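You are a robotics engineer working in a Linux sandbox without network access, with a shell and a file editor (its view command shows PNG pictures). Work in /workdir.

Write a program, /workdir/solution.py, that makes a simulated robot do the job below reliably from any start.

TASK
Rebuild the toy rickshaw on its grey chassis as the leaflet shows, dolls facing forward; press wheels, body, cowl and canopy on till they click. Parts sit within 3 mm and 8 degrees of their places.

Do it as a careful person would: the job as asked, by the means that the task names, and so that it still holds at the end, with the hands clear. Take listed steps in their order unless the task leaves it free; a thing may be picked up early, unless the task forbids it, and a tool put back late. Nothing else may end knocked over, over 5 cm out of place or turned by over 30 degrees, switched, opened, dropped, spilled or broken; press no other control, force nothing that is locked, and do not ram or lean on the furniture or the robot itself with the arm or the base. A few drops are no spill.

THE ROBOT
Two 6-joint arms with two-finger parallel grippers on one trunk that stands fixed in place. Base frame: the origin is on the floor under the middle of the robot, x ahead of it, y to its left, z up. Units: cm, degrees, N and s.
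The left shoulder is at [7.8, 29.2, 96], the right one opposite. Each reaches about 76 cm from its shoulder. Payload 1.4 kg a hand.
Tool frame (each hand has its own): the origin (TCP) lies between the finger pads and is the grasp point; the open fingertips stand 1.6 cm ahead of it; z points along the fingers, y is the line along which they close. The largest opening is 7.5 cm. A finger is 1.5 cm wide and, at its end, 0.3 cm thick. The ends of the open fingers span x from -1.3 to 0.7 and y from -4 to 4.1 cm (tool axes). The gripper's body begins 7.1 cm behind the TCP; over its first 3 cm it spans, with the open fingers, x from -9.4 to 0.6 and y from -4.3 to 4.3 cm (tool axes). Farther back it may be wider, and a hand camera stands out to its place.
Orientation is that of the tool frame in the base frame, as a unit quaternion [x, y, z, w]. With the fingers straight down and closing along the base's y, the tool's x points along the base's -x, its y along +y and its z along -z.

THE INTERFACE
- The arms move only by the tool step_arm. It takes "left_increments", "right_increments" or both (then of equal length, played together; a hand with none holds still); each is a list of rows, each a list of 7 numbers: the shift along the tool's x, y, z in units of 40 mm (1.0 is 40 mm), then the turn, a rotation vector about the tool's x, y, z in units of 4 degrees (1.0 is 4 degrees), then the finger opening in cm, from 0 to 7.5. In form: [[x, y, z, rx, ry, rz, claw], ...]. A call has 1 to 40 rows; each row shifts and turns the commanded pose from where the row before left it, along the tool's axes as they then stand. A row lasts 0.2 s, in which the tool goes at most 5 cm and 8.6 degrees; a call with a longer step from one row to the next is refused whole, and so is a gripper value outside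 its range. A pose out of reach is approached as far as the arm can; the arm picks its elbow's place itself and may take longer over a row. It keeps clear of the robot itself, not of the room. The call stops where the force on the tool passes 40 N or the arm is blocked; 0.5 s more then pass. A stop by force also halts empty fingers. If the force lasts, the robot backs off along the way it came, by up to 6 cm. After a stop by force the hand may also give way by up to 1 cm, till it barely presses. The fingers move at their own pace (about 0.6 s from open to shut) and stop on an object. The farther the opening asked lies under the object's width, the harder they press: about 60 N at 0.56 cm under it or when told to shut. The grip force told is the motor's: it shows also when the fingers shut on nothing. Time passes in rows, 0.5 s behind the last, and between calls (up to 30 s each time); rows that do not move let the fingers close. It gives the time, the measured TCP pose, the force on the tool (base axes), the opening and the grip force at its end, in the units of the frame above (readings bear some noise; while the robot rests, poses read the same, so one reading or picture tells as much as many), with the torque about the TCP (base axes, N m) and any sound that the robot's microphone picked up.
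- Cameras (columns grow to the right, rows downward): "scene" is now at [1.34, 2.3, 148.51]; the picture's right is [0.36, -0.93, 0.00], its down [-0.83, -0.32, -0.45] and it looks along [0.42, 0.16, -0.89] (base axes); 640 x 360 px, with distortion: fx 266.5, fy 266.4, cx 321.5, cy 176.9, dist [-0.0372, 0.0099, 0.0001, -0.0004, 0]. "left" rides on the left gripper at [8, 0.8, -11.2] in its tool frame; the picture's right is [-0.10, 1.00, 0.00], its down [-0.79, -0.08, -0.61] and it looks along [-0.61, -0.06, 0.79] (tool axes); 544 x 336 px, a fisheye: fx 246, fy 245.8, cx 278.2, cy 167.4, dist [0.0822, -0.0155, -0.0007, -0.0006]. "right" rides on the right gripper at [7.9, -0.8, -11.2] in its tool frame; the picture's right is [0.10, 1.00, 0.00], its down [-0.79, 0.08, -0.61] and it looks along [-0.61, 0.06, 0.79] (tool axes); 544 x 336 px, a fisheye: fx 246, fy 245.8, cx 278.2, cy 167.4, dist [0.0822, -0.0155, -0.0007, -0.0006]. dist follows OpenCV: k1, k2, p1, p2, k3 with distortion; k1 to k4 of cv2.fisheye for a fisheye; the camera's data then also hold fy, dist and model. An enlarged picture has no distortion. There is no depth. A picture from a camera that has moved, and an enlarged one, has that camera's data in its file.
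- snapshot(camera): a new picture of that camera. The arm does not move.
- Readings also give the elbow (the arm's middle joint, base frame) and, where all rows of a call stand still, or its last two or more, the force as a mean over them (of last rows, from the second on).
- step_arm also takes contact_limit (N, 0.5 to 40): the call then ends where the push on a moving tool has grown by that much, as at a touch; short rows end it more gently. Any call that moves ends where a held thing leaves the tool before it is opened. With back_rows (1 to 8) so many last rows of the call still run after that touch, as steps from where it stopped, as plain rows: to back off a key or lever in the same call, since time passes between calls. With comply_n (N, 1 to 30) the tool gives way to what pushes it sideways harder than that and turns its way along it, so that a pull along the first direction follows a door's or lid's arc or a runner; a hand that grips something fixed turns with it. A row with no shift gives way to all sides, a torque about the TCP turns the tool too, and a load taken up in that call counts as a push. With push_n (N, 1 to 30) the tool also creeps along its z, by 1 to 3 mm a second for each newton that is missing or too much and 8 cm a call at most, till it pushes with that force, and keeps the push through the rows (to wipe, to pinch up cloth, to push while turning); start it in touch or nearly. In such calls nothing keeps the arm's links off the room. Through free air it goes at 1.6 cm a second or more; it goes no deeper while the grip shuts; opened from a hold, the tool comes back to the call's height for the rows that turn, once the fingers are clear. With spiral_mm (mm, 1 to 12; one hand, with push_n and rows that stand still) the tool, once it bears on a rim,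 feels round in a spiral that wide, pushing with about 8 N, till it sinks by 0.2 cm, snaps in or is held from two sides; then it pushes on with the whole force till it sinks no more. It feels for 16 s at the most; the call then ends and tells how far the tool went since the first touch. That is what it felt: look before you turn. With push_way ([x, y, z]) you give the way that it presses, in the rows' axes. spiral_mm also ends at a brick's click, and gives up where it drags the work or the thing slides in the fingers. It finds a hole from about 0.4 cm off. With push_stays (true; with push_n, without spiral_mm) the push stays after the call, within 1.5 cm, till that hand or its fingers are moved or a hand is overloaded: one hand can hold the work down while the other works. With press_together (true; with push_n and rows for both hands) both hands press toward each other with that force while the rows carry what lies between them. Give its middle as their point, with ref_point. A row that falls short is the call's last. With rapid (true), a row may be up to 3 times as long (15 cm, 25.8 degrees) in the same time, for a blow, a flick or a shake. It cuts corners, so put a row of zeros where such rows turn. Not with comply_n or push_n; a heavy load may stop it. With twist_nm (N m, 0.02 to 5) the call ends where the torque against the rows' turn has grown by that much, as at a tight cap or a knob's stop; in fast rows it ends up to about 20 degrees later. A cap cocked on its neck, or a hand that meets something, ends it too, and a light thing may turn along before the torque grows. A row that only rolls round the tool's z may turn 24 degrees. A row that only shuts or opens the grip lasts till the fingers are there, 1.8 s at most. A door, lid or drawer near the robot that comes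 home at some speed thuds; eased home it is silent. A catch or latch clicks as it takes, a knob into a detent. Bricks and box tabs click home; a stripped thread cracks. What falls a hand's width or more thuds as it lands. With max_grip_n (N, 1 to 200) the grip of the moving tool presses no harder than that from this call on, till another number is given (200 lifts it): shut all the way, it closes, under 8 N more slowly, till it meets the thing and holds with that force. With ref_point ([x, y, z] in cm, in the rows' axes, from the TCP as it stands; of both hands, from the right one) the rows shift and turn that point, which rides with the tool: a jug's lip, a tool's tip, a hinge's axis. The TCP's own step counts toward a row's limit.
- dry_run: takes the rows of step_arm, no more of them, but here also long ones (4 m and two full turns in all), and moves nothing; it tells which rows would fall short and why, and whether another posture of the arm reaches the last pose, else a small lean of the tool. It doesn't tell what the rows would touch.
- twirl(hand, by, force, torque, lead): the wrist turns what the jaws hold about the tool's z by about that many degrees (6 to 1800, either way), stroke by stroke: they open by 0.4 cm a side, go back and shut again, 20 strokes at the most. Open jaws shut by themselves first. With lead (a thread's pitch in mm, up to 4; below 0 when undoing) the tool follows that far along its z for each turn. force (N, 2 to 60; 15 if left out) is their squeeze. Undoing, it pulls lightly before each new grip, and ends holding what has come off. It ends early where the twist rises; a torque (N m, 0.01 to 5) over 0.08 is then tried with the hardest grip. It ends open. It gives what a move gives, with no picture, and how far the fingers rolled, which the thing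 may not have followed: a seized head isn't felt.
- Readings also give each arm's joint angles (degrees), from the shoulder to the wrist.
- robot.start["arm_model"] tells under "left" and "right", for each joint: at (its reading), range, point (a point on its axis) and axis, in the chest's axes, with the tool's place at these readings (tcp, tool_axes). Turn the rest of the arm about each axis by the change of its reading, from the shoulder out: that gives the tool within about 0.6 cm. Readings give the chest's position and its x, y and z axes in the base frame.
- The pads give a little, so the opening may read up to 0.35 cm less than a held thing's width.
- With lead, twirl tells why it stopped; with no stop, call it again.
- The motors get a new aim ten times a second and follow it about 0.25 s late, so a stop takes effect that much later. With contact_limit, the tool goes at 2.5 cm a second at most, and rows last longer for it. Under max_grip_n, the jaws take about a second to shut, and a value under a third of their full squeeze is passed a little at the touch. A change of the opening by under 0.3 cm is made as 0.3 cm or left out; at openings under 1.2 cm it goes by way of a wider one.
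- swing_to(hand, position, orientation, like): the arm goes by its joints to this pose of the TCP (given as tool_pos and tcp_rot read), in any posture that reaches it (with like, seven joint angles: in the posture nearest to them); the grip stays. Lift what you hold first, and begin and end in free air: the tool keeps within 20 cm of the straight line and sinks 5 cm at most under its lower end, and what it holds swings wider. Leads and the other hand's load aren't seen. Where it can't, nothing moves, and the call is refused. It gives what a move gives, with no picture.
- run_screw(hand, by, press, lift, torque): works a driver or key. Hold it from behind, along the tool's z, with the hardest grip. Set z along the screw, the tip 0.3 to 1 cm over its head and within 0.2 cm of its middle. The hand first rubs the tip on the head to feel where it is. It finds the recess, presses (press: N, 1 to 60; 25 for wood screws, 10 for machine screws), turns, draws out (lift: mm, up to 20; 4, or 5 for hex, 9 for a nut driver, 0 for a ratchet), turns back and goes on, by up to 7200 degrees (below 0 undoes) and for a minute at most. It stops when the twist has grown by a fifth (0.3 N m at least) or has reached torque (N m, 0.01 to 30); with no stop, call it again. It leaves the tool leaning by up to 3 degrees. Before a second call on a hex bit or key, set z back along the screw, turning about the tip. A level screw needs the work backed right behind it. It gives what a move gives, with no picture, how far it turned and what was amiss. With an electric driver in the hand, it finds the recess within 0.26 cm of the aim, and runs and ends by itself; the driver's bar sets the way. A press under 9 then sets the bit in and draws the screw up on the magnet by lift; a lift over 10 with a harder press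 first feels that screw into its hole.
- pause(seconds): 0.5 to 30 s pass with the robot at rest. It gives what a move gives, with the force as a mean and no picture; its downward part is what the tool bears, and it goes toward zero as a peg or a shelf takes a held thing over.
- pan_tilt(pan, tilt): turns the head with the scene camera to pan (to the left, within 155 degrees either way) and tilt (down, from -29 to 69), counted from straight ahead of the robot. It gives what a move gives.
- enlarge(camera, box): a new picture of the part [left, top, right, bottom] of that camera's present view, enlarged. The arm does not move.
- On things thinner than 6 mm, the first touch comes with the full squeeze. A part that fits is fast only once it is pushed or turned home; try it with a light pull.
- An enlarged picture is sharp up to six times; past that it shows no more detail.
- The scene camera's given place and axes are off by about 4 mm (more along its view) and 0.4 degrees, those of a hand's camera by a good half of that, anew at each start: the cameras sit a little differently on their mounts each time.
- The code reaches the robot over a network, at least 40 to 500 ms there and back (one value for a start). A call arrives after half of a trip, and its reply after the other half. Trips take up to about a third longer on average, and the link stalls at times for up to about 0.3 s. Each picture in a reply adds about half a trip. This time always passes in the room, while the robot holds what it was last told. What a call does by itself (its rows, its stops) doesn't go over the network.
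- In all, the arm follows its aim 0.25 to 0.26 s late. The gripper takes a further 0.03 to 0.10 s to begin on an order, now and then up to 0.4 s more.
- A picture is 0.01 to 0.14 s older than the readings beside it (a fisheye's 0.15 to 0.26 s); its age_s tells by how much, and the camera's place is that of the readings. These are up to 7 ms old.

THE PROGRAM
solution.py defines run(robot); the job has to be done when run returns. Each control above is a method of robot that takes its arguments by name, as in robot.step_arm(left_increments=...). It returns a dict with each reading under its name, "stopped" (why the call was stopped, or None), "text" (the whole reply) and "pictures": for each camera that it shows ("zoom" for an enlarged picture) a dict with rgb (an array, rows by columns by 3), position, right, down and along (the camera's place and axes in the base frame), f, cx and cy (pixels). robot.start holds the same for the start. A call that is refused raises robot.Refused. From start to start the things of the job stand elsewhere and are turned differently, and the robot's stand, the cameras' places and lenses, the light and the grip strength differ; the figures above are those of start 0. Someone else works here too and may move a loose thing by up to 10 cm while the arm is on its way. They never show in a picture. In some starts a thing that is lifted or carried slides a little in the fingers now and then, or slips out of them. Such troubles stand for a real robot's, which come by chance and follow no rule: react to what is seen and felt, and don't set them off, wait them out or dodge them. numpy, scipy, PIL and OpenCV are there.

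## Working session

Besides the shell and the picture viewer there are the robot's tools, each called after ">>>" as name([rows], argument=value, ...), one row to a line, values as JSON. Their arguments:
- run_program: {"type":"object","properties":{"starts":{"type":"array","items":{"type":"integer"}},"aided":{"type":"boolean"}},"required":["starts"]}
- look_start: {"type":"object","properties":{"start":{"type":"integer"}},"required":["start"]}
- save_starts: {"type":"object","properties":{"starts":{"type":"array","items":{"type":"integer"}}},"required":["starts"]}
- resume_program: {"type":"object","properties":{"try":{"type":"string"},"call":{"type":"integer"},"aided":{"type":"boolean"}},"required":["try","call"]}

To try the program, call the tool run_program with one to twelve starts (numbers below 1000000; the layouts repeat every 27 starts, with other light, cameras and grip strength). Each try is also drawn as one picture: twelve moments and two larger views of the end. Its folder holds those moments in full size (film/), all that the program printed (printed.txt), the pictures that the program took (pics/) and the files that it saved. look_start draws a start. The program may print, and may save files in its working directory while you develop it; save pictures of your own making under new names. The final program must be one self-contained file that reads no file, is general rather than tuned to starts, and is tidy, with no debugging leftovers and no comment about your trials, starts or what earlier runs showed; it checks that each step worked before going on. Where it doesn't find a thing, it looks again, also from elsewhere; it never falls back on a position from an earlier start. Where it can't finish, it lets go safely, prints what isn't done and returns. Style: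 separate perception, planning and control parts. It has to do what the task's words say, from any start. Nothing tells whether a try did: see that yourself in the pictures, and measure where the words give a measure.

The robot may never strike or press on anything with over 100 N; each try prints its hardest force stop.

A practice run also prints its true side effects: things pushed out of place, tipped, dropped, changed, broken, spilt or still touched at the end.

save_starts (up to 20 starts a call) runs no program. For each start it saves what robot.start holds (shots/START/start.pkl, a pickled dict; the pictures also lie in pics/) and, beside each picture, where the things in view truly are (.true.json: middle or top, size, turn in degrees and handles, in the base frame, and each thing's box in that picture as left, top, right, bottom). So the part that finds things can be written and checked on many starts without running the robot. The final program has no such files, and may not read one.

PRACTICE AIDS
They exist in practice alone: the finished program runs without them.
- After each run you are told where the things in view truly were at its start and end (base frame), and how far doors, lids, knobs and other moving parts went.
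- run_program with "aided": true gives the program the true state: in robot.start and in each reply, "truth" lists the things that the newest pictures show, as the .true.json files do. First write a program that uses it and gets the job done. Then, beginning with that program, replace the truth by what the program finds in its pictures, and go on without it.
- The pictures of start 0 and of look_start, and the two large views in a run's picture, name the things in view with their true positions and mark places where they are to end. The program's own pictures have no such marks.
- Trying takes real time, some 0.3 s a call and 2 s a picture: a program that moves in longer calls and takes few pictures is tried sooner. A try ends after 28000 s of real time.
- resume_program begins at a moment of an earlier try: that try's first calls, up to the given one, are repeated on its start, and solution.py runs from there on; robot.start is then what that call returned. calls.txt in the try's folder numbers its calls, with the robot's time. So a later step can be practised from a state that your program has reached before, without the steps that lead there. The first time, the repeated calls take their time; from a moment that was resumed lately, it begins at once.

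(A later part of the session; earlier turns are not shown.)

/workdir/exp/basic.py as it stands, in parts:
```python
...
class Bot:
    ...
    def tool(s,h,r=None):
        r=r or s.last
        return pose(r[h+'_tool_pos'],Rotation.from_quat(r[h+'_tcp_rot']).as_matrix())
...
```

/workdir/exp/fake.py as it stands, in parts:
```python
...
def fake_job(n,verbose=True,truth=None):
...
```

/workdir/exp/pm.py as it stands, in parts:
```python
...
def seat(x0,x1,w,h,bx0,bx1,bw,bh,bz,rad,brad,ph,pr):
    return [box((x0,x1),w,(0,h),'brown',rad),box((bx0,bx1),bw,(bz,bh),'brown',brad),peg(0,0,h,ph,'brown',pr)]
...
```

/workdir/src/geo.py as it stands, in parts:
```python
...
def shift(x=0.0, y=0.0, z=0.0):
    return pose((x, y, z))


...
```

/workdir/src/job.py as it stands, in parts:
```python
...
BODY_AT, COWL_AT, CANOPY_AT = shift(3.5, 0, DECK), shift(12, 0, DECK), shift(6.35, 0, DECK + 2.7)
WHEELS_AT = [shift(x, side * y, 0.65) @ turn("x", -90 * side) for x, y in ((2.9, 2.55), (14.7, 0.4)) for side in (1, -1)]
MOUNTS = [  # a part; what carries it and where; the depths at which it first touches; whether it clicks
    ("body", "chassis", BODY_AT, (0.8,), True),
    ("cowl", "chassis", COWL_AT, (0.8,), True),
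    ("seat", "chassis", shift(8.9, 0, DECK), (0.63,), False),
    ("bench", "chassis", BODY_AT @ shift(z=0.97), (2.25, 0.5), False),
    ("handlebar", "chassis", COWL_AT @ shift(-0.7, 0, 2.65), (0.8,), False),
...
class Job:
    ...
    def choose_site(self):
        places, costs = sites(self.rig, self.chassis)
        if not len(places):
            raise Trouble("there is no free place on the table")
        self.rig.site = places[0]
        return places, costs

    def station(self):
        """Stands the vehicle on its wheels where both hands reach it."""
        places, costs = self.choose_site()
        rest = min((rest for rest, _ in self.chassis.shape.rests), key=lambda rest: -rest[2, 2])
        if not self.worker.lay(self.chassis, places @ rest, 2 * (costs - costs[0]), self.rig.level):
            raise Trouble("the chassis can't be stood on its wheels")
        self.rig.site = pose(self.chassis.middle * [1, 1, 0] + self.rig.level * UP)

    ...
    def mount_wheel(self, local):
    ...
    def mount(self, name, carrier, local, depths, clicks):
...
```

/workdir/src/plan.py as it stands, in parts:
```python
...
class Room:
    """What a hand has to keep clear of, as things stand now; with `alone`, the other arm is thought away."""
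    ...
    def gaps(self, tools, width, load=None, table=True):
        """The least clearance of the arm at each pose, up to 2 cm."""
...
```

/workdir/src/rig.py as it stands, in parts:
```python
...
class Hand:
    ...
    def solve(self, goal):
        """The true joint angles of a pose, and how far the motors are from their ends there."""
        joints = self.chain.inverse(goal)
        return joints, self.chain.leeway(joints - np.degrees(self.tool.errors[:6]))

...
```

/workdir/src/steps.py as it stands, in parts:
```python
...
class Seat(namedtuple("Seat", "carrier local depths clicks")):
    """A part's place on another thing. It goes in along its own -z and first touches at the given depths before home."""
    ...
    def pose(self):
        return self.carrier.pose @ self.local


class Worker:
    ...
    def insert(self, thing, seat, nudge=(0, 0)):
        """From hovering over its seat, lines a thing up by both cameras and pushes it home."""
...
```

```bash
cd /workdir; OMP_NUM_THREADS=1 python exp/fake.py v 0
```

```text
   take chassis right w 5.0 at [7.19 0.   0.67] z [ 0.  0. -1.] x [1. 0. 0.] 
   take wheel left w 3.4 at [0.   0.01 0.62] z [ 0.  0. -1.] x [ 0. -1.  0.] 
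   take wheel left w 3.4 at [0.   0.01 0.62] z [ 0.  0. -1.] x [ 0. -1.  0.] 
   take wheel left w 3.4 at [0.   0.01 0.62] z [ 0.  0. -1.] x [ 0. -1.  0.] 
   take wheel left w 3.4 at [0.   0.01 0.62] z [ 0.  0. -1.] x [ 0. -1.  0.] 
   put chassis right w 5.0 at [ 7.18 -0.    0.67] z [-0. -0. -1.] x [ 1. -0. -0.] [30.59 11.81 75.05]
   take body left w 5.6 at [-0.27  0.    2.61] z [-0.26  0.   -0.97] x [-0.97  0.    0.26] 
   take cowl right w 5.0 at [0.02 0.   1.2 ] z [-0.26  0.   -0.97] x [ 0.97  0.   -0.26] 
0 [28.5  4. ] -105 cpu 7 sim 163 calls 95 pics 59 tR:chassis tL:wheel tL:wheel tL:wheel tL:wheel pR:chassis tL:body tR:cowl TROUBLE the right hand has no free way
```

View /workdir/start0/pics/000_scene.png

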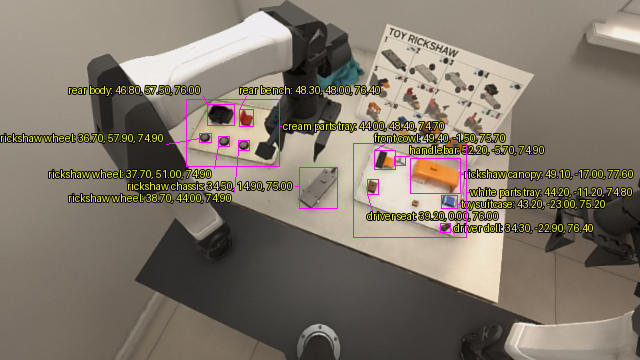

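```bash
cd /workdir; cat exp/h.py exp/dev.py exp/pm.py exp/mont.py; ls runs/*; cat shots/0/pics/000_scene.true.json | head -c 3000
```

```text
import sys,pickle,json,time,os
sys.path.insert(0,'/workdir/src')
from plan import *
np.set_printoptions(precision=2,suppress=True,linewidth=200)
LOG=[None]
def say(*a):
    if LOG[0] is None: LOG[0]=open('log.txt','a')
    print(*a,file=LOG[0],flush=True)
def tw(t): x=pose_twist(t); return np.r_[x[:3],np.degrees(x[3:])]
class Counting:
    def __init__(s,robot,n=0): s.r=robot; s.start=robot.start; s.n=n; s.Refused=robot.Refused; s.truth={}
    def __getattr__(s,k):
        if k.startswith('__'): raise AttributeError(k)
        def f(**a):
            r=getattr(s.r,k)(**a); s.n+=1; s.last=r
            if r.get('stopped'): say('   STOP',s.n,r['stopped'])
            for key in r:
                if 'sound' in key or 'heard' in key: say('   SOUND',s.n,key,r[key])
            return r
        return f
NAMES={'rickshaw chassis':('chassis',CHASSIS),'rear bench':('bench',BENCH),'passenger doll':('passenger',DOLLS['pink']),'driver seat':('seat',SEAT),'driver doll':('driver',DOLLS['green']),
 'handlebar':('handlebar',HANDLEBAR),'toy suitcase':('suitcase',SUITCASE),'rickshaw wheel':('wheel',WHEEL),'rear body':('body',BODY),'front cowl':('cowl',COWL),'rickshaw canopy':('canopy',CANOPY),
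 'white parts tray':('white',TRAY),'cream parts tray':('cream',TRAY)}
def true_pose(t,shape):
    T=shift(*t['centre'])@turn('z',t['yaw'])
    if t['tilt']>60: T=T@turn('y',90)
    return T@shift(*-shape.middle)
def setup(robot,truth=None):
    rig=Rig(Counting(robot)); rig.T={}
    for t in truth or robot.start['truth']:
        if t['name'] not in NAMES: continue
        n,sh=NAMES[t['name']]
        if n=='wheel': n+=str(sum(k.startswith('wheel') for k in rig.T))
        th=Thing(rig.belief,n,sh); th.place(None,true_pose(t,sh),(.15,.15,.05),(.3,.3,2)); th.found=True; rig.things.append(th); rig.T[n]=th
    w=rig.T['white']; L=Thing(rig.belief,'leaflet',LEAFLET); L.place(None,shift(z=74-w.pose[2,3])@w.pose@shift(0,23.5,0)@turn('z',90),0,0); L.found=True; rig.things.append(L)
    rig.belief.tell(None,rig.table,shift(40,0,74),.02,1)
    return rig
def save(rig,tag):
    r=rig.robot; rig.robot=None; rig.n=r.n
    pickle.dump(rig,open(f'state_{tag}.pkl','wb')); rig.robot=r; say('CHECKPOINT',tag,'call',r.n,'clock',rig.reply['clock'])
def restore(robot,path):
    rig=pickle.load(open(path,'rb')); rig.robot=Counting(robot,rig.n); return rig
def overlay(p,hand,things,rig,k=1):
    im=cv2.resize((255*(p.rgb[...,::-1]/255.)**.7).astype(np.uint8),None,fx=k,fy=k,interpolation=cv2.INTER_CUBIC); view=inv(hand.camera.pose)
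    for th in things:
        o=Outline(p,th.shape,view@th.pose,[(x.shape,view@x.pose) for x in rig.scenery if x is not th],800)
        if not len(o): continue
        o.search(3); gap,m=o.match(np.zeros(len(o)),1.5)
        for u,g,mm,d in zip(o.pixel,gap,m,o.distinct):
            c=(0,255,0) if (abs(g)<1.5 and mm>0.05) else ((0,0,255) if d else (255,160,0))
            cv2.circle(im,(int(((u[0]+.5)*k-.5)*16),int(((u[1]+.5)*k-.5)*16)),14,c,-1,cv2.LINE_AA,4)
    return im[::-1,::-1]
def see(hand,things,point=None,radius=None,tag='',least=.45):
    rig=hand.rig; B=rig.belief
    if point is None: point=things[0].middle
    if radius is None: radius=things[0].shape.reach+1.2
    p=hand.picture(point,radius); out=[]
    for th in things:
        fit=B.fit(p,hand.camera,th,rig.scenery); m=shift(*(th.shape.middle if isinstance(th,Thing) else (0,0,0)))
        say(f'  see {rig.robot.n} {hand.side} {getattr(th,"name","fingers")} ag {fit.agreement:.2f} ext {fit.extent:.1f} sur {fit.surprise:.1f}',tw(inv(fit.guess@m)@fit.pose@m))
        if fit.agreement>least and fit.extent>1.5: B.absorb(hand.camera,th,fit)
        out.append(fit)
    name=f'v_{rig.robot.n:03d}{tag}'; cv2.imwrite(name+'.png',overlay(p,hand,things,rig))
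    d=dict(rig.reply['pictures']['zoom']); d['placed']={getattr(th,'name','tool'+str(th is hand.tool)):inv(hand.camera.pose)@th.pose for th in rig.scenery}; d['widths']=(hand.width,rig.other(hand).width); d['truth']=rig.reply.get('truth')
    pickle.dump(d,open(name+'.pkl','wb'))
    return out
def go(hand,goal,still=1,ignore=(),width=None):
    path=Room(hand,ignore).route(goal,hand.width if width is None else width)
    if path is None: say('NO ROUTE',hand.side,goal[:3,3]); raise Trouble('route')
    hand.move(*path,still=still)
def observe(hand,point,directions,distances=(17,21,26),margin=1.5):
    room=Room(hand)
    for goal,q in viewpoints(hand,point,directions,distances)[:150]:
        if room.gap(goal,q,hand.width,room.load)>margin:
            path=room.route(goal,hand.width)
            if path: hand.move(*path,still=2); return True
    say('no viewpoint',directions[0]); return False
def rest(hand):
    s=1 if hand.side=='left' else -1
    go(hand,shift(24,38*s,98)@DOWN,0)
def fingers(hand):
    see(hand,[hand.tool],apply(hand.tool.pose,(0,0,-.5)),6.5,'own')
def grasp_options(hand,th,centre,axis,width,depth,tilts=(0,10,-10,20,-20,30,-30),spins=(0,180),opening=1.6):
    room=Room(hand,[th]); out=[]
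    for spin in spins:
        for tilt in tilts:
            u=apply(turn('z',spin),axis); down=-th.pose[2,:3]
            g=pose(centre,frame_along(down,u))@turn('y',tilt)@shift(0.1,0,-depth)
            G=th.pose@g; q,l=hand.solve(G); q2,l2=hand.solve(G@shift(z=-4))
            if min(l,l2)>3:
                gap=room.gap(G,q,min(7.5,width+opening),floor=False)
                if gap>.02: out.append((abs(tilt)+max(0,15-min(l,l2))+abs(q[5])/20,g))
    return [g for c,g in sorted(out,key=lambda e:e[0])]
def pick(hand,th,g,width,opening=1.6,force=None):
    rig=hand.rig; hand.claw=min(7.5,width+max(opening,2.5))
    go(hand,th.pose@g@shift(z=-4.5),2); see(hand,[th])
    hand.claw=min(7.5,width+opening)
    hand.move(th.pose@g@shift(z=-2),cm=2,still=2); see(hand,[th])
    hand.move(th.pose@g,cm=1); say('  miss',tw(inv(th.pose@g)@hand.tool.pose)); hand.settle(th.pose@g,.08,2); say('  miss',tw(inv(th.pose@g)@hand.tool.pose),hand.force)
    hand.grip(0,**({'max_grip_n':force} if force else {})); say('  gripped',th.name,hand.width,rig.reply[hand.side+'_gripper_force'],hand.force,tw(inv(th.pose@g)@hand.tool.pose))
    th.attach(hand.tool); th.loosen((.08,.12,.05),(2,2,2),g); hand.load=th
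    hand.move(shift(z=3)@hand.tool.pose,cm=1.5,still=1); see(hand,[th]); say('  in hand',tw(th.local@g),hand.width)
def put(hand,T,width):
    th=hand.load; G=T@inv(th.local)
    go(hand,shift(z=3)@G,0); hand.move(shift(z=.5)@G,cm=1.5); hand.move(shift(z=.03)@G,cm=.5)
    hand.grip(min(7.5,width+1.2)); th.attach(None); th.loosen(.1,2); hand.load=None
    hand.move(hand.tool.pose@shift(z=-4),cm=2,still=1); see(hand,[th])
def wheel_seat(x,side,inner): return shift(x,side*inner,.65)@turn('x',-90*side)
def meeting(holder,presser,seat,gw,n=1500):
    """chassis pose and wheel seat (spun) for both hands"""
    rng=np.random.default_rng(0); ch=holder.load; out=[]
    for i in range(n):
        spin=rng.choice([0,180])+rng.uniform(-20,20); S=seat@turn('z',spin)
        W=shift(rng.uniform(28,44),rng.uniform(-8,12),rng.uniform(88,100))@turn('z',rng.uniform(-180,180))
        C=W@inv(S); qh,lh=holder.solve(C@inv(ch.local))
        if lh<8: continue
        qp,lp=presser.solve(W@shift(z=3)@gw)
        if lp<8: continue
        out.append((-min(lh,30)-min(lp,30),C,S,qh,qp))
    for c,C,S,qh,qp in sorted(out,key=lambda e:e[0]):
        sp=body_spheres(holder,C@inv(ch.local),qh,holder.width); G=C@S@gw
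        gap=gap_between(sp,body_spheres(presser,G,presser.solve(G)[0],3.4)); low=(sp[:,2]-sp[:,3]).min()-74
        if gap>.5 and low>4: say('meeting',c,gap,C[:3,3],qh,qp); return C,S
import sys,pickle,glob,time
sys.path.insert(0,'/workdir/src')
sys.path.insert(0,"/workdir/exp")
from vision_old import *
np.set_printoptions(precision=2,suppress=True,linewidth=200)
def load(f):
    d=pickle.load(open(f,'rb')); p=Picture(d); p.data=d; p.tag=d.get('tag'); return p
def truth_pose(p,name,shape=None):
    t=[t for t in p.data['truth'] if t['name']==name][0]
    T=shift(*t['centre'])@turn('z',t['yaw'])
    return T if shape is None else T@shift(*-shape.middle)
def draw(p,bodies,scenery=(),k=2,gain=1.0,crop=True,flip=True):
    im=cv2.resize((255*(p.rgb[...,::-1]/255.)**(1/gain)).astype(np.uint8),None,fx=k,fy=k,interpolation=cv2.INTER_CUBIC)
    allp=[]
    for b in bodies:
        o=outline_of(p,b,list(bodies)+[s for s in scenery if s not in bodies],2000)
        if not len(o): continue
        o.search(3); gap,m=o.match(np.zeros(len(o)),1.5); allp.append(o.pixel)
        for u,g,mm,d in zip(o.pixel,gap,m,o.distinct):
            c=(0,255,0) if (abs(g)<1.2 and mm>0.05) else ((0,0,255) if d else (255,160,0))
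            cv2.circle(im,(int(((u[0]+.5)*k-.5)*16),int(((u[1]+.5)*k-.5)*16)),14,c,-1,cv2.LINE_AA,4)
    if crop and allp:
        a=np.vstack(allp); lo=np.maximum(0,(a.min(0)-15)*k).astype(int); hi=((a.max(0)+15)*k).astype(int)
        im=im[lo[1]:hi[1],lo[0]:hi[0]]
    return im[::-1,::-1] if flip else im
def sheet(ims,f='/tmp/a.png',W=1600):
    rows=[[]];w=0
    for im in ims:
        if w+im.shape[1]>W and rows[-1]: rows.append([]); w=0
        rows[-1].append(im); w+=im.shape[1]
    R=[]
    for r in rows:
        H=max(x.shape[0] for x in r); R.append(np.hstack([np.pad(x,((0,H-x.shape[0]),(0,0),(0,0))) for x in r]))
    W=max(r.shape[1] for r in R)
    cv2.imwrite(f,np.vstack([np.pad(r,((0,0),(0,W-r.shape[1]),(0,0))) for r in R]))
def rectify(p,T,ax,val,ur,vr,k=60,gain=1.0):
    """picture mapped on the plane ax=val of frame T with a cm grid"""
    u=np.arange(ur[0],ur[1],1/k); v=np.arange(vr[1],vr[0],-1/k); U,V=np.meshgrid(u,v); C=np.full_like(U,val)
    P=np.stack({'z':(U,V,C),'y':(U,C,V),'x':(C,U,V)}[ax],-1)
    im=p.sample(p.pixels(apply(inv(p.pose)@T,P)),p.rgb)[...,::-1]
    im=(255*(im/255.)**(1/gain)).astype(np.uint8).copy()
    for a in range(int(np.ceil(ur[0])),int(ur[1])+1):
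        x=int(round((a-ur[0])*k)); im[::3,min(x,im.shape[1]-1)]=(255,255,0); cv2.putText(im,str(a),(x+2,12),0,.4,(0,255,255))
    for a in range(int(np.ceil(vr[0])),int(vr[1])+1):
        y=int(round((vr[1]-a)*k)); im[min(y,im.shape[0]-1),::3]=(255,255,0); cv2.putText(im,str(a),(2,y-2),0,.4,(0,255,255))
    return im
def fitcam(p,b,scenery=(),span=1.5,cm=1.,deg=5.):
    """fit the camera pose to a fixed body"""
    sc=[b,*scenery]
    slide(p,b,sc,span,True)
    at=inv(p.pose)@b.pose@shift(*b.shape.middle)
    return adjust([(p,b)],[p],[Tie(None,p,p.pose@at,cm,deg,at)],sc,(0.4,0.25,0.15,0.08,0.04))[0]
def fitparams(make,par,free,pics,T=np.eye(4),iters=4,sig=0.15,slacks=(0.12,0.08,0.05,0.04,0.03,0.03)):
    """refine shape parameters and the cameras; the body stays at T"""
    p0=dict(par)
    for it in range(iters):
        sh=Shape(make(**par),0.12); b=Body(sh,T); n=len(free); N=n+6*len(pics)
        H=np.eye(N)*1e-2; g=np.zeros(N)
        base=make(**par); var=[]
        for k in free:
            q=dict(par); q[k]+=1e-3; var.append(make(**q))
        # motion of each sample = least squares affine motion of its solid's nearest points
        D=np.zeros((len(sh.point),n,3)); DR=np.zeros((len(sh.point),n))
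        for si,s in enumerate(base):
            idx=np.flatnonzero(sh.owner==si)
            if not len(idx): continue
            rel=s.points[None]-sh.point[idx][:,None]; al=np.einsum('nvk,nk->nv',rel,sh.tangent[idx])
            off=np.linalg.norm(rel-al[...,None]*sh.tangent[idx][:,None],axis=2)
            ia=np.where((off<1e-5)&(al>0),al,1e9).argmin(1); ib=np.where((off<1e-5)&(al<0),-al,1e9).argmin(1)
            r=np.arange(len(idx)); wa=-al[r,ib]/(al[r,ia]-al[r,ib]+1e-12)
            for j,v in enumerate(var):
                d=(v[si].points-s.points)/1e-3
                D[idx,j]=d[ia]*wa[:,None]+d[ib]*(1-wa[:,None]); DR[idx,j]=(v[si].radius-s.radius)/1e-3
        ag=[]
        for i,p in enumerate(pics):
            o=outline_of(p,b,[b]+getattr(p,'scenery',[]),1500); sl=slacks[min(it,len(slacks)-1)]*np.median(o.scale); o.search(3*sl)
            gap,m=o.match(np.zeros(len(o)),sl); root=np.sqrt(m*o.weight); ag.append(round(o.agreement(),2))
            Jm=np.zeros((len(o),N)); Jm[:,:n]=np.einsum('njk,nk->nj',D[o.index],o.local_normal)+DR[o.index]
            Jm[:,n+6*i:n+6*i+6]=np.hstack([o.local_normal,np.cross(o.local_point,o.local_normal)])
            Jm*=(root*o.scale)[:,None]; H+=Jm.T@Jm; g+=Jm.T@(root*gap)
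            for a in range(6): H[n+6*i+a,n+6*i+a]+=1/(1. if a<3 else 0.05)**2
        for j,k in enumerate(free): H[j,j]+=1/sig**2; g[j]+=(p0[k]-par[k])/sig**2
        st=np.linalg.solve(H,g)
        for j,k in enumerate(free): par[k]+=st[j]
        for i,p in enumerate(pics): p.pose=T@inv(twist_pose(st[n+6*i:n+6*i+6]))@inv(T)@p.pose
    sd=np.sqrt(np.diag(np.linalg.inv(H)))
    print(ag,' '.join(f'{k}={par[k]:.3f}({sd[j]:.2f})' for j,k in enumerate(free)))
    return Body(Shape(make(**par)),T)
import sys; sys.path.insert(0,'/workdir/exp')
from dev import *
D='/workdir/runs/007_start0/'
def arc(cx,cz,r0,r1,a0,a1,n,y,col,trust=1.):
    A=np.radians(np.linspace(a0,a1,n+1))
    return [slab([(cx+r*np.cos(a),cz+r*np.sin(a)) for a in A[i:i+2] for r in(r0,r1)],y,col,trust=trust) for i in range(n)]
def peg(x,y,z0,z1,col,r=.3,t=.18,c=.17): return lathe([(r,z0),(r,z1-c),(t,z1)],col,(x,y,0),sides=12)
def disc(x,y,z,r,col='hole'): return lathe([(r,z-.02),(r,z+.005)],col,(x,y,0),sides=12)
def body(x0,x1,w,t,fl,h,x2,x3,h3,h4,h2,lz0,lz1,lw,lx,fx,fz,r0,r1,a,fw,hy,hr,kw,kl,kh,rad,ty0,ty1,tz0,tz1,pw,pz0,pz1):
    return [box((x0,x1),w,(0,fl),'black'),box((x0,x0+t),w,(fl,h),'black',rad),box((x1-t,x1),w,(fl,h2),'black',rad),
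      box((x0-lw,x0),w+lw,(lz0,lz1),'black'),box(kw,kl,(fl,kh),'black'),box((x0-.03,x0),pw,(pz0,pz1),'yellow'),
      *mirrored(slab([(x0,fl),(x0,h),(x2,h),(x3,h3),(x3,fl)],(w-t,w),'black'),slab([(x3,fl),(x3,h4),(x1-t,h2),(x1,h2),(x1,fl)],(w-t,w),'black'),
        box((x0,lx),(w,w+lw),(lz0,lz1),'black'),*arc(fx,fz,r0,r1,a*100,180-a*100,6,(w,fw),'black'),disc(0,hy,fl,hr,'black'),box((x0-.06,x0),(ty0,ty1),(tz0,tz1),'red'))]
P_body=dict(x0=-3.5,x1=3.6,w=2.53,t=.36,fl=.9,h=3.2,x2=.9,x3=1.5,h3=2.,h4=1.3,h2=2.3,lz0=2.4,lz1=2.6,lw=.25,lx=.85,fx=-.6,fz=-.55,r0=1.9,r1=2.15,a=.25,fw=3.7,hy=1.3,hr=.36,kw=.15,kl=.8,kh=1.45,rad=.03,ty0=1.45,ty1=2.25,tz0=1.1,tz1=1.95,pw=1.05,pz0=1.05,pz1=1.8)
def bench(x0,x1,w,h,bx0,bx1,bw,bh,rad,brad,ph,pr,lean):
    return [box((x0,x1),w,(0,h),'red',rad),Solid([(x+l,y,z) for x in(bx0+brad,bx1-brad) for y in(-bw+brad,bw-brad) for z,l in((h+brad,0),(bh-brad,lean))],'red',brad),peg(0,0,h,ph,'red',pr)]
P_bench=dict(x0=-1.45,x1=1.45,w=2.05,h=1.1,bx0=-1.45,bx1=-.85,bw=2.05,bh=4.,rad=.12,brad=.2,ph=1.9,pr=.3,lean=0.)
def seat(x0,x1,w,h,bx0,bx1,bw,bh,bz,rad,brad,ph,pr):
    return [box((x0,x1),w,(0,h),'brown',rad),box((bx0,bx1),bw,(bz,bh),'brown',brad),peg(0,0,h,ph,'brown',pr)]
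P_seat=dict(x0=-1.15,x1=1.15,w=1.5,h=1.9,bx0=-1.5,bx1=-1.1,bw=1.5,bh=3.2,bz=1.,rad=.08,brad=.12,ph=2.7,pr=.3)
def cowl(x0,x1,w,h,hx,hr,ly,lz,lr,ld,fw,a0,a1,a2,a3,b1,b2,b3,t):
    pts=[(x1,a0),(b1,a1),(b2,a2),(b3,a3)]
    return [box((x0,x1),w,(0,h),'black'),disc(hx,0,h,hr),*mirrored(lathe([(lr,x1),(lr*.8,x1+ld*.7),(lr*.3,x1+ld)],'lamp',(0,ly,lz),'x',12)),
      *[slab([p,q,(q[0],q[1]-t),(p[0],p[1]-t)],fw,'orange') for p,q in zip(pts,pts[1:])]]
P_cowl=dict(x0=-1.3,x1=1.1,w=2.5,h=2.7,hx=-.6,hr=.28,ly=1.95,lz=1.9,lr=.4,ld=.2,fw=1.55,a0=1.7,a1=1.75,a2=1.4,a3=.9,b1=2.4,b2=3.4,b3=4.,t=.25)
def case(l,w,h,rad,s0,s1,e):
    return [box(l,w,(0,h),'blue',rad),box((s0,s1),w+e,(0,h+e),'strap'),box((-s1,-s0),w+e,(0,h+e),'strap')]
P_case=dict(l=1.9,w=1.27,h=1.57,rad=.12,s0=1.25,s1=1.55,e=.03)
def doll(col):
    def make(r0,r1,z1,r2,z2,r3,z3,hz,hr):
        A=np.radians(np.linspace(-75,90,12))
        return [lathe([(r0,0),(r1,z1),(r2,z2),(r3,z3),(.3,z3+.2)],col),lathe([(hr*np.cos(a)+1e-3,hz+hr*np.sin(a)) for a in A],'hair')]
    return make
P_doll=dict(r0=.9,r1=.88,z1=1.6,r2=.8,z2=2.1,r3=.6,z3=2.45,hz=3.25,hr=.75)
def wheel(r,h,c,c2,rh,hh,rc,hc):
    return [lathe([(r-c,0),(r,c2),(r,h-c2),(r-c,h)],'black',sides=32),lathe([(rh,h-.1),(rh,hh)],'hub',sides=24),lathe([(rc,h),(rc,hc)],'hub',sides=12)]
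P_wheel=dict(r=1.7,h=1.,c=.15,c2=.15,rh=1.1,hh=1.01,rc=.4,hc=1.1)
def run(name,tag,make,par,fixed,off,k=1.2,gain=1.5,extra=(),span=1.0):
    pics=[load(f) for f in sorted(glob.glob(D+f'v_{tag}?.pkl'))]
    T=truth_pose(pics[0],name)@shift(*off); b=Body(Shape(make(**par)),T)
    for p in pics: fitcam(p,b,span=span,cm=.5,deg=1.5)
    print(name); b=fitparams(make,par,[k for k in par if k not in fixed],pics,T,7,0.2,(0.2,0.15,0.1,0.06,0.04,0.03))
    return [draw(p,[b],k=k,gain=gain) for p in pics],pics,b
def canopy(x0,x1,w,h,ry,rz,rx,rxz,e,sx,f0,f1,fw,ft,fb,fu,kx,kl,kw,kh,wy,wz0,wz1,fr):
    A=np.radians(np.linspace(0,90,5))
    def ring(x,top): return [(x,s*(w-ry+ry*np.cos(a)),z) for s in(-1,1) for a in A for z in [top-rz+rz*np.sin(a)]]+[(x,s*w,e) for s in(-1,1)]
    roof=sum([ring(x0+rx-rx*np.cos(a),h-rxz+rxz*np.sin(a)) for a in A],[])+ring(x1-1.,h)+ring(x1,h-fr)
    return [Solid(roof,'orange'),box((x0,x0+.2),w,(0,e),'orange'),box((f0,f1),fw,(0,fb),'orange'),box((f0,f1),fw,(fu,e+.3),'orange'),
      box((kx-kl,kx+kl),kw,(h,kh),'orange'),box((x0-.02,x0),wy,(wz0,wz1),'black'),
      *mirrored(box((x0,sx),(w-.2,w),(0,e),'orange'),box((f0,f1),(fw-ft,fw),(0,e),'orange'))]
P_can=dict(x0=-6.6,x1=6.6,w=2.85,h=5.8,ry=.8,rz=.8,rx=1.,rxz=.5,e=4.4,sx=-2.6,f0=5.8,f1=6.4,fw=2.5,ft=.4,fb=.6,fu=4.2,kx=-2.,kl=.8,kw=.3,kh=6.4,wy=1.3,wz0=2.2,wz1=3.7,fr=.3)
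import sys,cv2,numpy as np
cols=int(sys.argv[1]); fs=sys.argv[2:]
ims=[cv2.imread(f) for f in fs]
rows=[]
for i in range(0,len(ims),cols):
    r=ims[i:i+cols]; H=max(x.shape[0] for x in r)
    rows.append(np.hstack([np.pad(x,((0,H-x.shape[0]),(0,0),(0,0))) for x in r]))
W=max(r.shape[1] for r in rows)
cv2.imwrite('/tmp/a.png',np.vstack([np.pad(r,((0,0),(0,W-r.shape[1]),(0,0))) for r in rows]))
runs/002_start1:
pics

runs/004_start0:
calls.txt
film
film.png
pics
printed.txt
solution.py

runs/005_start0:
calls.txt
film
film.png
pics
printed.txt
solution.py

runs/006_start0:
calls.txt
film
film.png
log.txt
pics
printed.txt
solution.py
v_ch0.pkl
v_ch0.png
v_ch0f.pkl
v_ch0f.png
v_ch1.pkl
v_ch1.png
v_ch1f.pkl
v_ch1f.png
v_ch2.pkl
v_ch2.png
v_ch2f.pkl
v_ch2f.png
v_ch3.pkl
v_ch3.png
v_ch3f.pkl
v_ch3f.png
v_leaf.pkl
v_leaf.png
v_leaf00.pkl
v_leaf00.png
v_leaf01.pkl
v_leaf01.png
v_leaf10.pkl
v_leaf10.png
v_leaf11.pkl
v_leaf11.png
v_leaf20.pkl
v_leaf20.png
v_leaf21.pkl
v_leaf21.png

runs/007_start0:
calls.txt
film
film.png
log.txt
pics
printed.txt
solution.py
v_be1.pkl
v_be1.png
v_be2.pkl
v_be2.png
v_be3.pkl
v_be3.png
v_be4.pkl
v_be4.png
v_bo1.pkl
v_bo1.png
v_bo2.pkl
v_bo2.png
v_bo3.pkl
v_bo3.png
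v_ca1.pkl
v_ca1.png
v_ca2.pkl
v_ca2.png
v_ca3.pkl
v_ca3.png
v_ca4.pkl
v_ca4.png
v_co1.pkl
v_co1.png
v_co3.pkl
v_co3.png
v_co4.pkl
v_co4.png
v_dd0.pkl
v_dd0.png
v_dd1.pkl
v_dd1.png
v_dd2.pkl
v_dd2.png
v_dd3.pkl
v_dd3.png
v_hb1.pkl
v_hb1.png
v_hb2.pkl
v_hb2.png
v_pd1.pkl
v_pd1.png
v_pd2.pkl
v_pd2.png
v_pd3.pkl
v_pd3.png
v_se1.pkl
v_se1.png
v_se3.pkl
v_se3.png
v_se4.pkl
v_se4.png
v_su1.pkl
v_su1.png
v_su2.pkl
v_su2.png
v_wh1.pkl
v_wh1.png

runs/008_start0:
calls.txt
film
film.png
log.txt
pics
printed.txt
solution.py
start.pkl
v_grip0.pkl
v_grip0.png
v_grip1.pkl
v_grip1.png
v_grip2.pkl
v_grip2.png
v_grip3.pkl
v_grip3.png
v_grip4.pkl
v_grip4.png
v_gripf.pkl
v_gripf.png
v_left00.pkl
v_left00.png
v_left01.pkl
v_left01.png
v_left02.pkl
v_left02.png
v_left03.pkl
v_left03.png
v_left04.pkl
v_left04.png
v_left05.pkl
v_left05.png
v_left06.pkl
v_left06.png
v_left07.pkl
v_left07.png
v_left08.pkl
v_left08.png
v_left09.pkl
v_left09.png
v_left10.pkl
v_left10.png
v_left11.pkl
v_left11.png
v_left12.pkl
v_left12.png
v_left13.pkl
v_left13.png
v_left14.pkl
v_left14.png
v_left15.pkl
v_left15.png
v_left16.pkl
v_left16.png
v_left17.pkl
v_left17.png
v_left18.pkl
v_left18.png
v_left19.pkl
v_left19.png
v_ownL0.0.pkl
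v_ownL0.0.png
v_ownL3.0.pkl
v_ownL3.0.png
v_ownL7.5.pkl
v_ownL7.5.png
v_ownR.pkl
v_ownR.png
v_right00.pkl
v_right00.png
v_right01.pkl
v_right01.png
v_right02.pkl
v_right02.png
v_right03.pkl
v_right03.png
v_right04.pkl
v_right04.png
v_right05.pkl
v_right05.png
v_right06.pkl
v_right06.png
v_right07.pkl
v_right07.png
v_right08.pkl
v_right08.png
v_right09.pkl
v_right09.png
v_right10.pkl
v_right10.png
v_right11.pkl
v_right11.png
v_right12.pkl
v_right12.png
v_right13.pkl
v_right13.png
v_right14.pkl
v_right14.png
v_right15.pkl
v_right15.png
v_right16.pkl
v_right16.png
v_right17.pkl
v_right17.png
v_right18.pkl
v_right18.png
v_right19.pkl
v_right19.png
v_tip0.pkl
v_tip0.png
v_tip1.pkl
v_tip1.png
v_tip2.pkl
v_tip2.png
v_tip3.pkl
v_tip3.png
v_tip4.pkl
v_tip4.png

runs/008_start6:
calls.txt
film
film.png
log.txt
pics
printed.txt
solution.py
start.pkl
v_grip0.pkl
v_grip0.png
v_grip1.pkl
v_grip1.png
v_grip2.pkl
v_grip2.png
v_grip3.pkl
v_grip3.png
v_grip4.pkl
v_grip4.png
v_gripf.pkl
v_gripf.png
v_left00.pkl
v_left00.png
v_left01.pkl
v_left01.png
v_left02.pkl
v_left02.png
v_left03.pkl
v_left03.png
v_left04.pkl
v_left04.png
v_left05.pkl
v_left05.png
v_left06.pkl
v_left06.png
v_left07.pkl
v_left07.png
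v_left08.pkl
v_left08.png
v_left09.pkl
v_left09.png
v_left10.pkl
v_left10.png
v_left11.pkl
v_left11.png
v_left12.pkl
v_left12.png
v_left13.pkl
v_left13.png
v_left14.pkl
v_left14.png
v_left15.pkl
v_left15.png
v_left16.pkl
v_left16.png
v_left17.pkl
v_left17.png
v_left18.pkl
v_left18.png
v_left19.pkl
v_left19.png
v_ownL0.0.pkl
v_ownL0.0.png
v_ownL3.0.pkl
v_ownL3.0.png
v_ownL7.5.pkl
v_ownL7.5.png
v_ownR.pkl
v_ownR.png
v_right00.pkl
v_right00.png
v_right01.pkl
v_right01.png
v_right02.pkl
v_right02.png
v_right03.pkl
v_right03.png
v_right04.pkl
v_right04.png
v_right05.pkl
v_right05.png
v_right06.pkl
v_right06.png
v_right07.pkl
v_right07.png
v_right08.pkl
v_right08.png
v_right09.pkl
v_right09.png
v_right10.pkl
v_right10.png
v_right11.pkl
v_right11.png
v_right12.pkl
v_right12.png
v_right13.pkl
v_right13.png
v_right14.pkl
v_right14.png
v_right15.pkl
v_right15.png
v_right16.pkl
v_right16.png
v_right17.pkl
v_right17.png
v_right18.pkl
v_right18.png
v_right19.pkl
v_right19.png
v_tip0.pkl
v_tip0.png
v_tip1.pkl
v_tip1.png
v_tip2.pkl
v_tip2.png
v_tip3.pkl
v_tip3.png
v_tip4.pkl
v_tip4.png

runs/009_start0:
calls.txt
film
film.png
log.txt
pics
printed.txt
solution.py
state_a.pkl
state_body.pkl
state_bodydone.pkl
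state_wheel3.pkl
state_wheel3done.pkl
v_001own.pkl
v_001own.png
v_002own.pkl
v_002own.png
v_005.pkl
v_005.png
v_007.pkl
v_007.png
v_009.pkl
v_009.png
v_012.pkl
v_012.png
v_014.pkl
v_014.png
v_056.pkl
v_056.png
v_058.pkl
v_058.png
v_064.pkl
v_064.png
v_066.pkl
v_066.png
v_068wheel30.pkl
v_068wheel30.png
v_070wheel32.pkl
v_070wheel32.png
v_072wheel34.pkl
v_072wheel34.png
v_074wheel36.pkl
v_074wheel36.png
v_076wheel38.pkl
v_076wheel38.png
v_078wheel312.pkl
v_078wheel312.png
v_085.pkl
v_085.png
v_087.pkl
v_087.png
v_089.pkl
v_089.png
v_095.pkl
v_095.png
v_097.pkl
v_097.png
v_099body4.pkl
v_099body4.png
v_101body8.pkl
v_101body8.png
v_103body11.pkl
v_103body11.png
v_110.pkl
v_110.png

runs/010_start0:
calls.txt
film
film.png
log.txt
pics
printed.txt
solution.py
state_held.pkl
v_017.pkl
v_017.png
v_019.pkl
v_019.png
v_025.pkl
v_025.png
v_028.pkl
v_028.png
v_030.pkl
v_030.png
v_036.pkl
v_036.png
v_038.pkl
v_038.png

runs/011_start0:
calls.txt
data.pkl
film
film.png
log.txt
pics
printed.txt
solution.py
v_001own.pkl
v_001own.png
v_002own.pkl
v_002own.png
v_005.pkl
v_005.png
v_007.pkl
v_007.png
v_009.pkl
v_009.png
v_011.pkl
v_011.png

runs/011_start10:
calls.txt
film
film.png
log.txt
pics
printed.txt
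solution.py
v_001own.pkl
v_001own.png
v_002own.pkl
v_002own.png
v_005.pkl
v_005.png
v_007.pkl
v_007.png

runs/011_start3:
calls.txt
data.pkl
film
film.png
log.txt
pics
printed.txt
solution.py
v_001own.pkl
v_001own.png
v_002own.pkl
v_002own.png
v_005.pkl
v_005.png
v_007.pkl
v_007.png
v_009.pkl
v_009.png
v_011.pkl
v_011.png

runs/011_start6:
calls.txt
data.pkl
film
film.png
log.txt
pics
printed.txt
solution.py
v_001own.pkl
v_001own.png
v_002own.pkl
v_002own.png
v_005.pkl
v_005.png
v_007.pkl
v_007.png
v_009.pkl
v_009.png
v_011.pkl
v_011.png

runs/012_start0:
calls.txt
film
film.png
log.txt
pics
printed.txt
solution.py
state_held.pkl
state_hover.pkl
state_pressed.pkl
v_001own.pkl
v_001own.png
v_002own.pkl
v_002own.png
v_006.pkl
v_006.png
v_008.pkl
v_008.png
v_010.pkl
v_010.png
v_013.pkl
v_013.png
v_015.pkl
v_015.png
v_018.pkl
v_018.png
v_020.pkl
v_020.png
v_026.pkl
v_026.png
v_029.pkl
v_029.png
v_031.pkl
v_031.png
v_037.pkl
v_037.png
v_039.pkl
v_039.png
v_041h3.pkl
v_041h3.png
v_042h3.pkl
v_042h3.png
v_048h1.pkl
v_048h1.png
v_049h1.pkl
v_049h1.png
v_056p.pkl
v_056p.png
v_057p.pkl
v_057p.png
v_062p.pkl
v_062p.png
v_063p.pkl
v_063p.png
v_068p.pkl
v_068p.png
v_069p.pkl
v_069p.png
v_074p.pkl
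v_074p.png
v_075p.pkl
v_075p.png
v_080p.pkl
v_080p.png
v_081p.pkl
v_081p.png
v_086p.pkl
v_086p.png
v_087p.pkl
v_087p.png
v_089back.pkl
v_089back.png
v_090back.pkl
v_090back.png
v_093end.pkl
v_093end.png
v_094end.pkl
v_094end.png

runs/012_start6:
calls.txt
film
film.png
log.txt
pics
printed.txt
solution.py
state_held.pkl
state_hover.pkl
state_pressed.pkl
v_001own.pkl
v_001own.png
v_002own.pkl
v_002own.png
v_006.pkl
v_006.png
v_008.pkl
v_008.png
v_010.pkl
v_010.png
v_013.pkl
v_013.png
v_015.pkl
v_015.png
v_018.pkl
v_018.png
v_020.pkl
v_020.png
v_025.pkl
v_025.png
v_028.pkl
v_028.png
v_030.pkl
v_030.png
v_034.pkl
v_034.png
v_036.pkl
v_036.png
v_038h3.pkl
v_038h3.png
v_039h3.pkl
v_039h3.png
v_042h1.pkl
v_042h1.png
v_043h1.pkl
v_043h1.png
v_051p.pkl
v_051p.png
v_052p.pkl
v_052p.png
v_057p.pkl
v_057p.png
v_058p.pkl
v_058p.png
v_063p.pkl
v_063p.png
v_064p.pkl
v_064p.png
v_069p.pkl
v_069p.png
v_070p.pkl
v_070p.png
v_075p.pkl
v_075p.png
v_076p.pkl
v_076p.png
v_081p.pkl
v_081p.png
v_082p.pkl
v_082p.png
v_084back.pkl
v_084back.png
v_085back.pkl
v_085back.png
v_088end.pkl
v_088end.png
v_089end.pkl
v_089end.png
{"time_s": 0.0, "things": [{"name": "rickshaw chassis", "centre": [34.5, 14.9, 75.0], "size": [15.7, 5.0, 2.0], "yaw": -17.0, "tilt": 0, "foot_top_z": [74.0, 76.0], "box": [299, 167, 337, 208]}, {"name": "rear bench", "centre": [48.3, 48.0, 76.4], "size": [2.9, 4.1, 4.0], "yaw": -82.0, "tilt": 0, "foot_top_z": [74.4, 78.4], "box": [239, 109, 253, 126]}, {"name": "passenger doll", "centre": [49.4, 40.1, 76.4], "size": [1.8, 1.8, 4.0], "yaw": -82.0, "tilt": 0, "foot_top_z": [74.4, 78.4]}, {"name": "driver seat", "centre": [39.2, 0.0, 76.0], "size": [2.7, 3.0, 3.2], "yaw": -91.0, "tilt": 0, "foot_top_z": [74.4, 77.6], "box": [367, 179, 378, 194]}, {"name": "driver doll", "centre":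 [34.3, -22.9, 76.4], "size": [1.8, 1.8, 4.0], "yaw": 77.0, "tilt": 0, "foot_top_z": [74.4, 78.4], "box": [440, 223, 450, 232]}, {"name": "handlebar", "centre": [52.2, -5.7, 74.9], "size": [1.0, 3.4, 2.7], "yaw": -90.0, "tilt": 90, "foot_top_z": [74.2, 75.6], "box": [394, 156, 405, 165]}, {"name": "toy suitcase", "centre": [43.2, -23.0, 75.2], "size": [3.8, 2.6, 1.6], "yaw": 90.0, "tilt": 0, "foot_top_z": [74.4, 76.0], "box": [441, 195, 457, 208]}, {"name": "rickshaw wheel", "centre": [36.7, 57.9, 74.9], "size": [3.4, 3.4, 1.1], "yaw": -82.0, "tilt": 0, "foot_top_z": [74.4, 75.5], "box": [199, 133, 211, 142]}, {"name": "rickshaw wheel", "centre": [37.7, 51.0, 74.9], "size": [3.4, 3.4, 1.1], "yaw": -82.0, "tilt": 0, "foot_top_z": [74.4, 75.5], "box": [218, 136, 229, 146]}, {"name": "rickshaw wheel", "centre": [38.7, 44.0, 74.9], "size": [3.4, 3.4, 1.1], "yaw": -82.0, "tilt": 0, "foot_top_z": [74.4, 75.5], "box": [238, 140, 249, 150]}, {"name": "rickshaw wheel", "centre": [39.8, 37.1, 74.9], "size": [3.4, 3.4, 1.1], "yaw": -82.0, "tilt": 0, "foot_top_z": [74.4, 75.5]}, {"name": "rear body", "centre": [46.8, 57.5, 76.0], "size": [7.3, 7.4, 3.2], "yaw": -82.0, "tilt": 0, "foot_top_z": [74.4, 77.6], "box": [207, 104, 234, 125]}, {"name": "front cowl", "centre": [49.4, -1.5, 75.7], "size": [5.3, 5.0, 2.7], "yaw": -91.0, "tilt": 0, "foot_top_z": [74.4, 77.1], "box": [374, 150, 395, 169]}, {"name": "rickshaw canopy", "centre": [49.1, -17.0, 77.6], "size": [13.2, 5.7, 6.4], "yaw": -91.0, "tilt": 0, "foot_top_z": [74.4, 80.8], "box": [410, 158, 460, 193]}, {"name": "white parts tray", "centre": [44.2, -11.2, 74.8], "size": [31.0, 22.0, 1.6], "yaw": -91.0, "tilt": 0, "foot_top_z": [74.0, 75.6], "box": [353, 143, 466, 237]}, {"name": "cream parts tray", "centre": [44.0, 48.4, 74.7],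 "size": [31.0, 22.0, 1.4], "yaw": -82.0, "tilt": 0, "foot_top_z": [74.0, 75.4], "box": [186, 99, 279, 166]}]}
```

```bash
cd /workdir; python exp/mont.py 3 runs/006_start0/v_leaf00.png runs/006_start0/v_leaf10.png runs/006_start0/v_leaf20.png runs/006_start0/v_leaf01.png runs/006_start0/v_leaf11.png runs/006_start0/v_leaf21.png; python -c "
import cv2; im=cv2.imread('/tmp/a.png'); print(im.shape)"
```

```text
(1088, 1632, 3)
```

View /workdir/runs/006_start0/v_leaf.png

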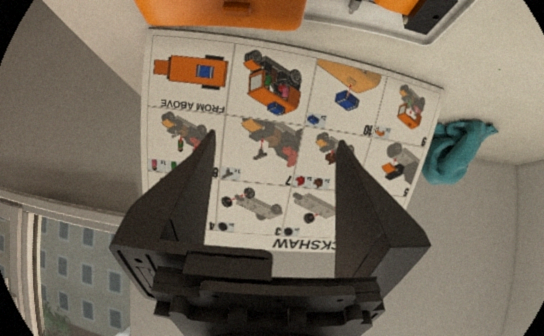

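```bash
cd /workdir; python -c "
import cv2; im=cv2.imread('/tmp/a.png'); cv2.imwrite('/tmp/a.png',im[::-1,::-1])"
```

```text
(no output)
```

View /tmp/a.png

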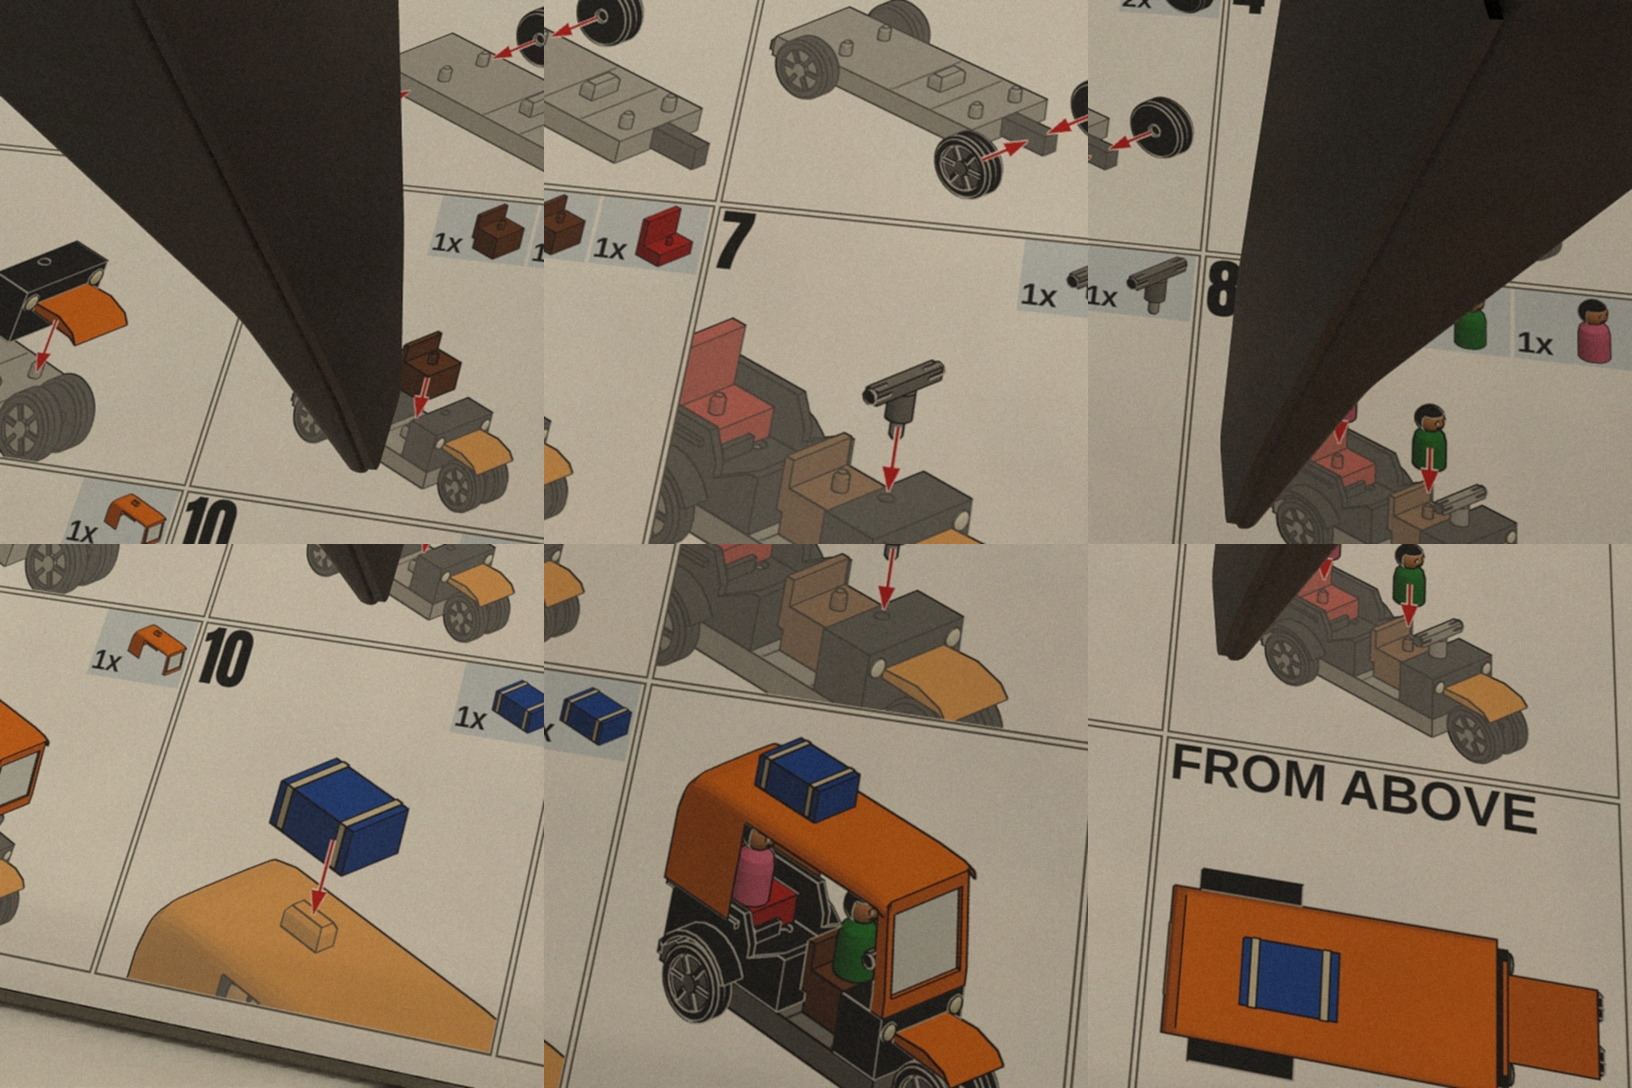

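```bash
cd /workdir; cat > /tmp/d1.py <<'E'
import sys; sys.path.insert(0,'/workdir/exp')
from fake import *
robot,job=fake_job(0); job.choose_site()
W=job.worker; v=W.view
def view(hand,*a,**k):
    r=v(hand,*a,**k); print('view',hand.side,r,hand.camera.pose[:3,3],hand.camera.pose[:3,2],hand.joints); return r
W.view=view
for w in WHEELS_AT: job.mount_wheel(w)
job.station()
try:
    for m in MOUNTS: job.mount(*m)
except Trouble as e:
    print(e); h=job.rig.hands[1]; th=h.load; seat=Seat(job.chassis,COWL_AT,(.8,),True)
    goal=seat.pose@shift(z=2.4)@inv(th.local); print(h.solve(goal),h.joints); R=Room(h); print(R.gaps(np.array([h.tool.pose,goal]),h.width,R.load))
E
OMP_NUM_THREADS=1 python /tmp/d1.py
```

```text
   take chassis right w 5.0 at [7.19 0.   0.67] z [ 0.  0. -1.] x [1. 0. 0.] 
   take wheel left w 3.4 at [0.   0.01 0.62] z [ 0.  0. -1.] x [ 0. -1.  0.] 
   take wheel left w 3.4 at [0.   0.01 0.62] z [ 0.  0. -1.] x [ 0. -1.  0.] 
   take wheel left w 3.4 at [0.   0.01 0.62] z [ 0.  0. -1.] x [ 0. -1.  0.] 
   take wheel left w 3.4 at [0.   0.01 0.62] z [ 0.  0. -1.] x [ 0. -1.  0.] 
   put chassis right w 5.0 at [ 7.18 -0.    0.67] z [-0. -0. -1.] x [ 1. -0. -0.] [30.59 11.81 75.05]
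   take body left w 5.6 at [-0.27  0.    2.61] z [-0.26  0.   -0.97] x [-0.97  0.    0.26] 
view right True [ 6.81 -4.78 82.32] [ 0.71  0.7  -0.06] [ 95.61  35.33 119.5   10.23 153.67  19.86]
   take cowl right w 5.0 at [0.02 0.   1.2 ] z [-0.26  0.   -0.97] x [ 0.97  0.   -0.26] 
view left True [39.82 21.58 87.69] [-0.44 -0.89 -0.13] [ 22.39  37.75  90.34  71.38  46.04 -86.58]
the right hand has no free way
(array([ 54.39,  27.87, 110.97,  27.04,  84.78, -19.96]), np.float64(60.96179463219744)) [ 34.25  67.16  42.76  61.24  77.79 -53.8 ]
[2.   1.65]
```

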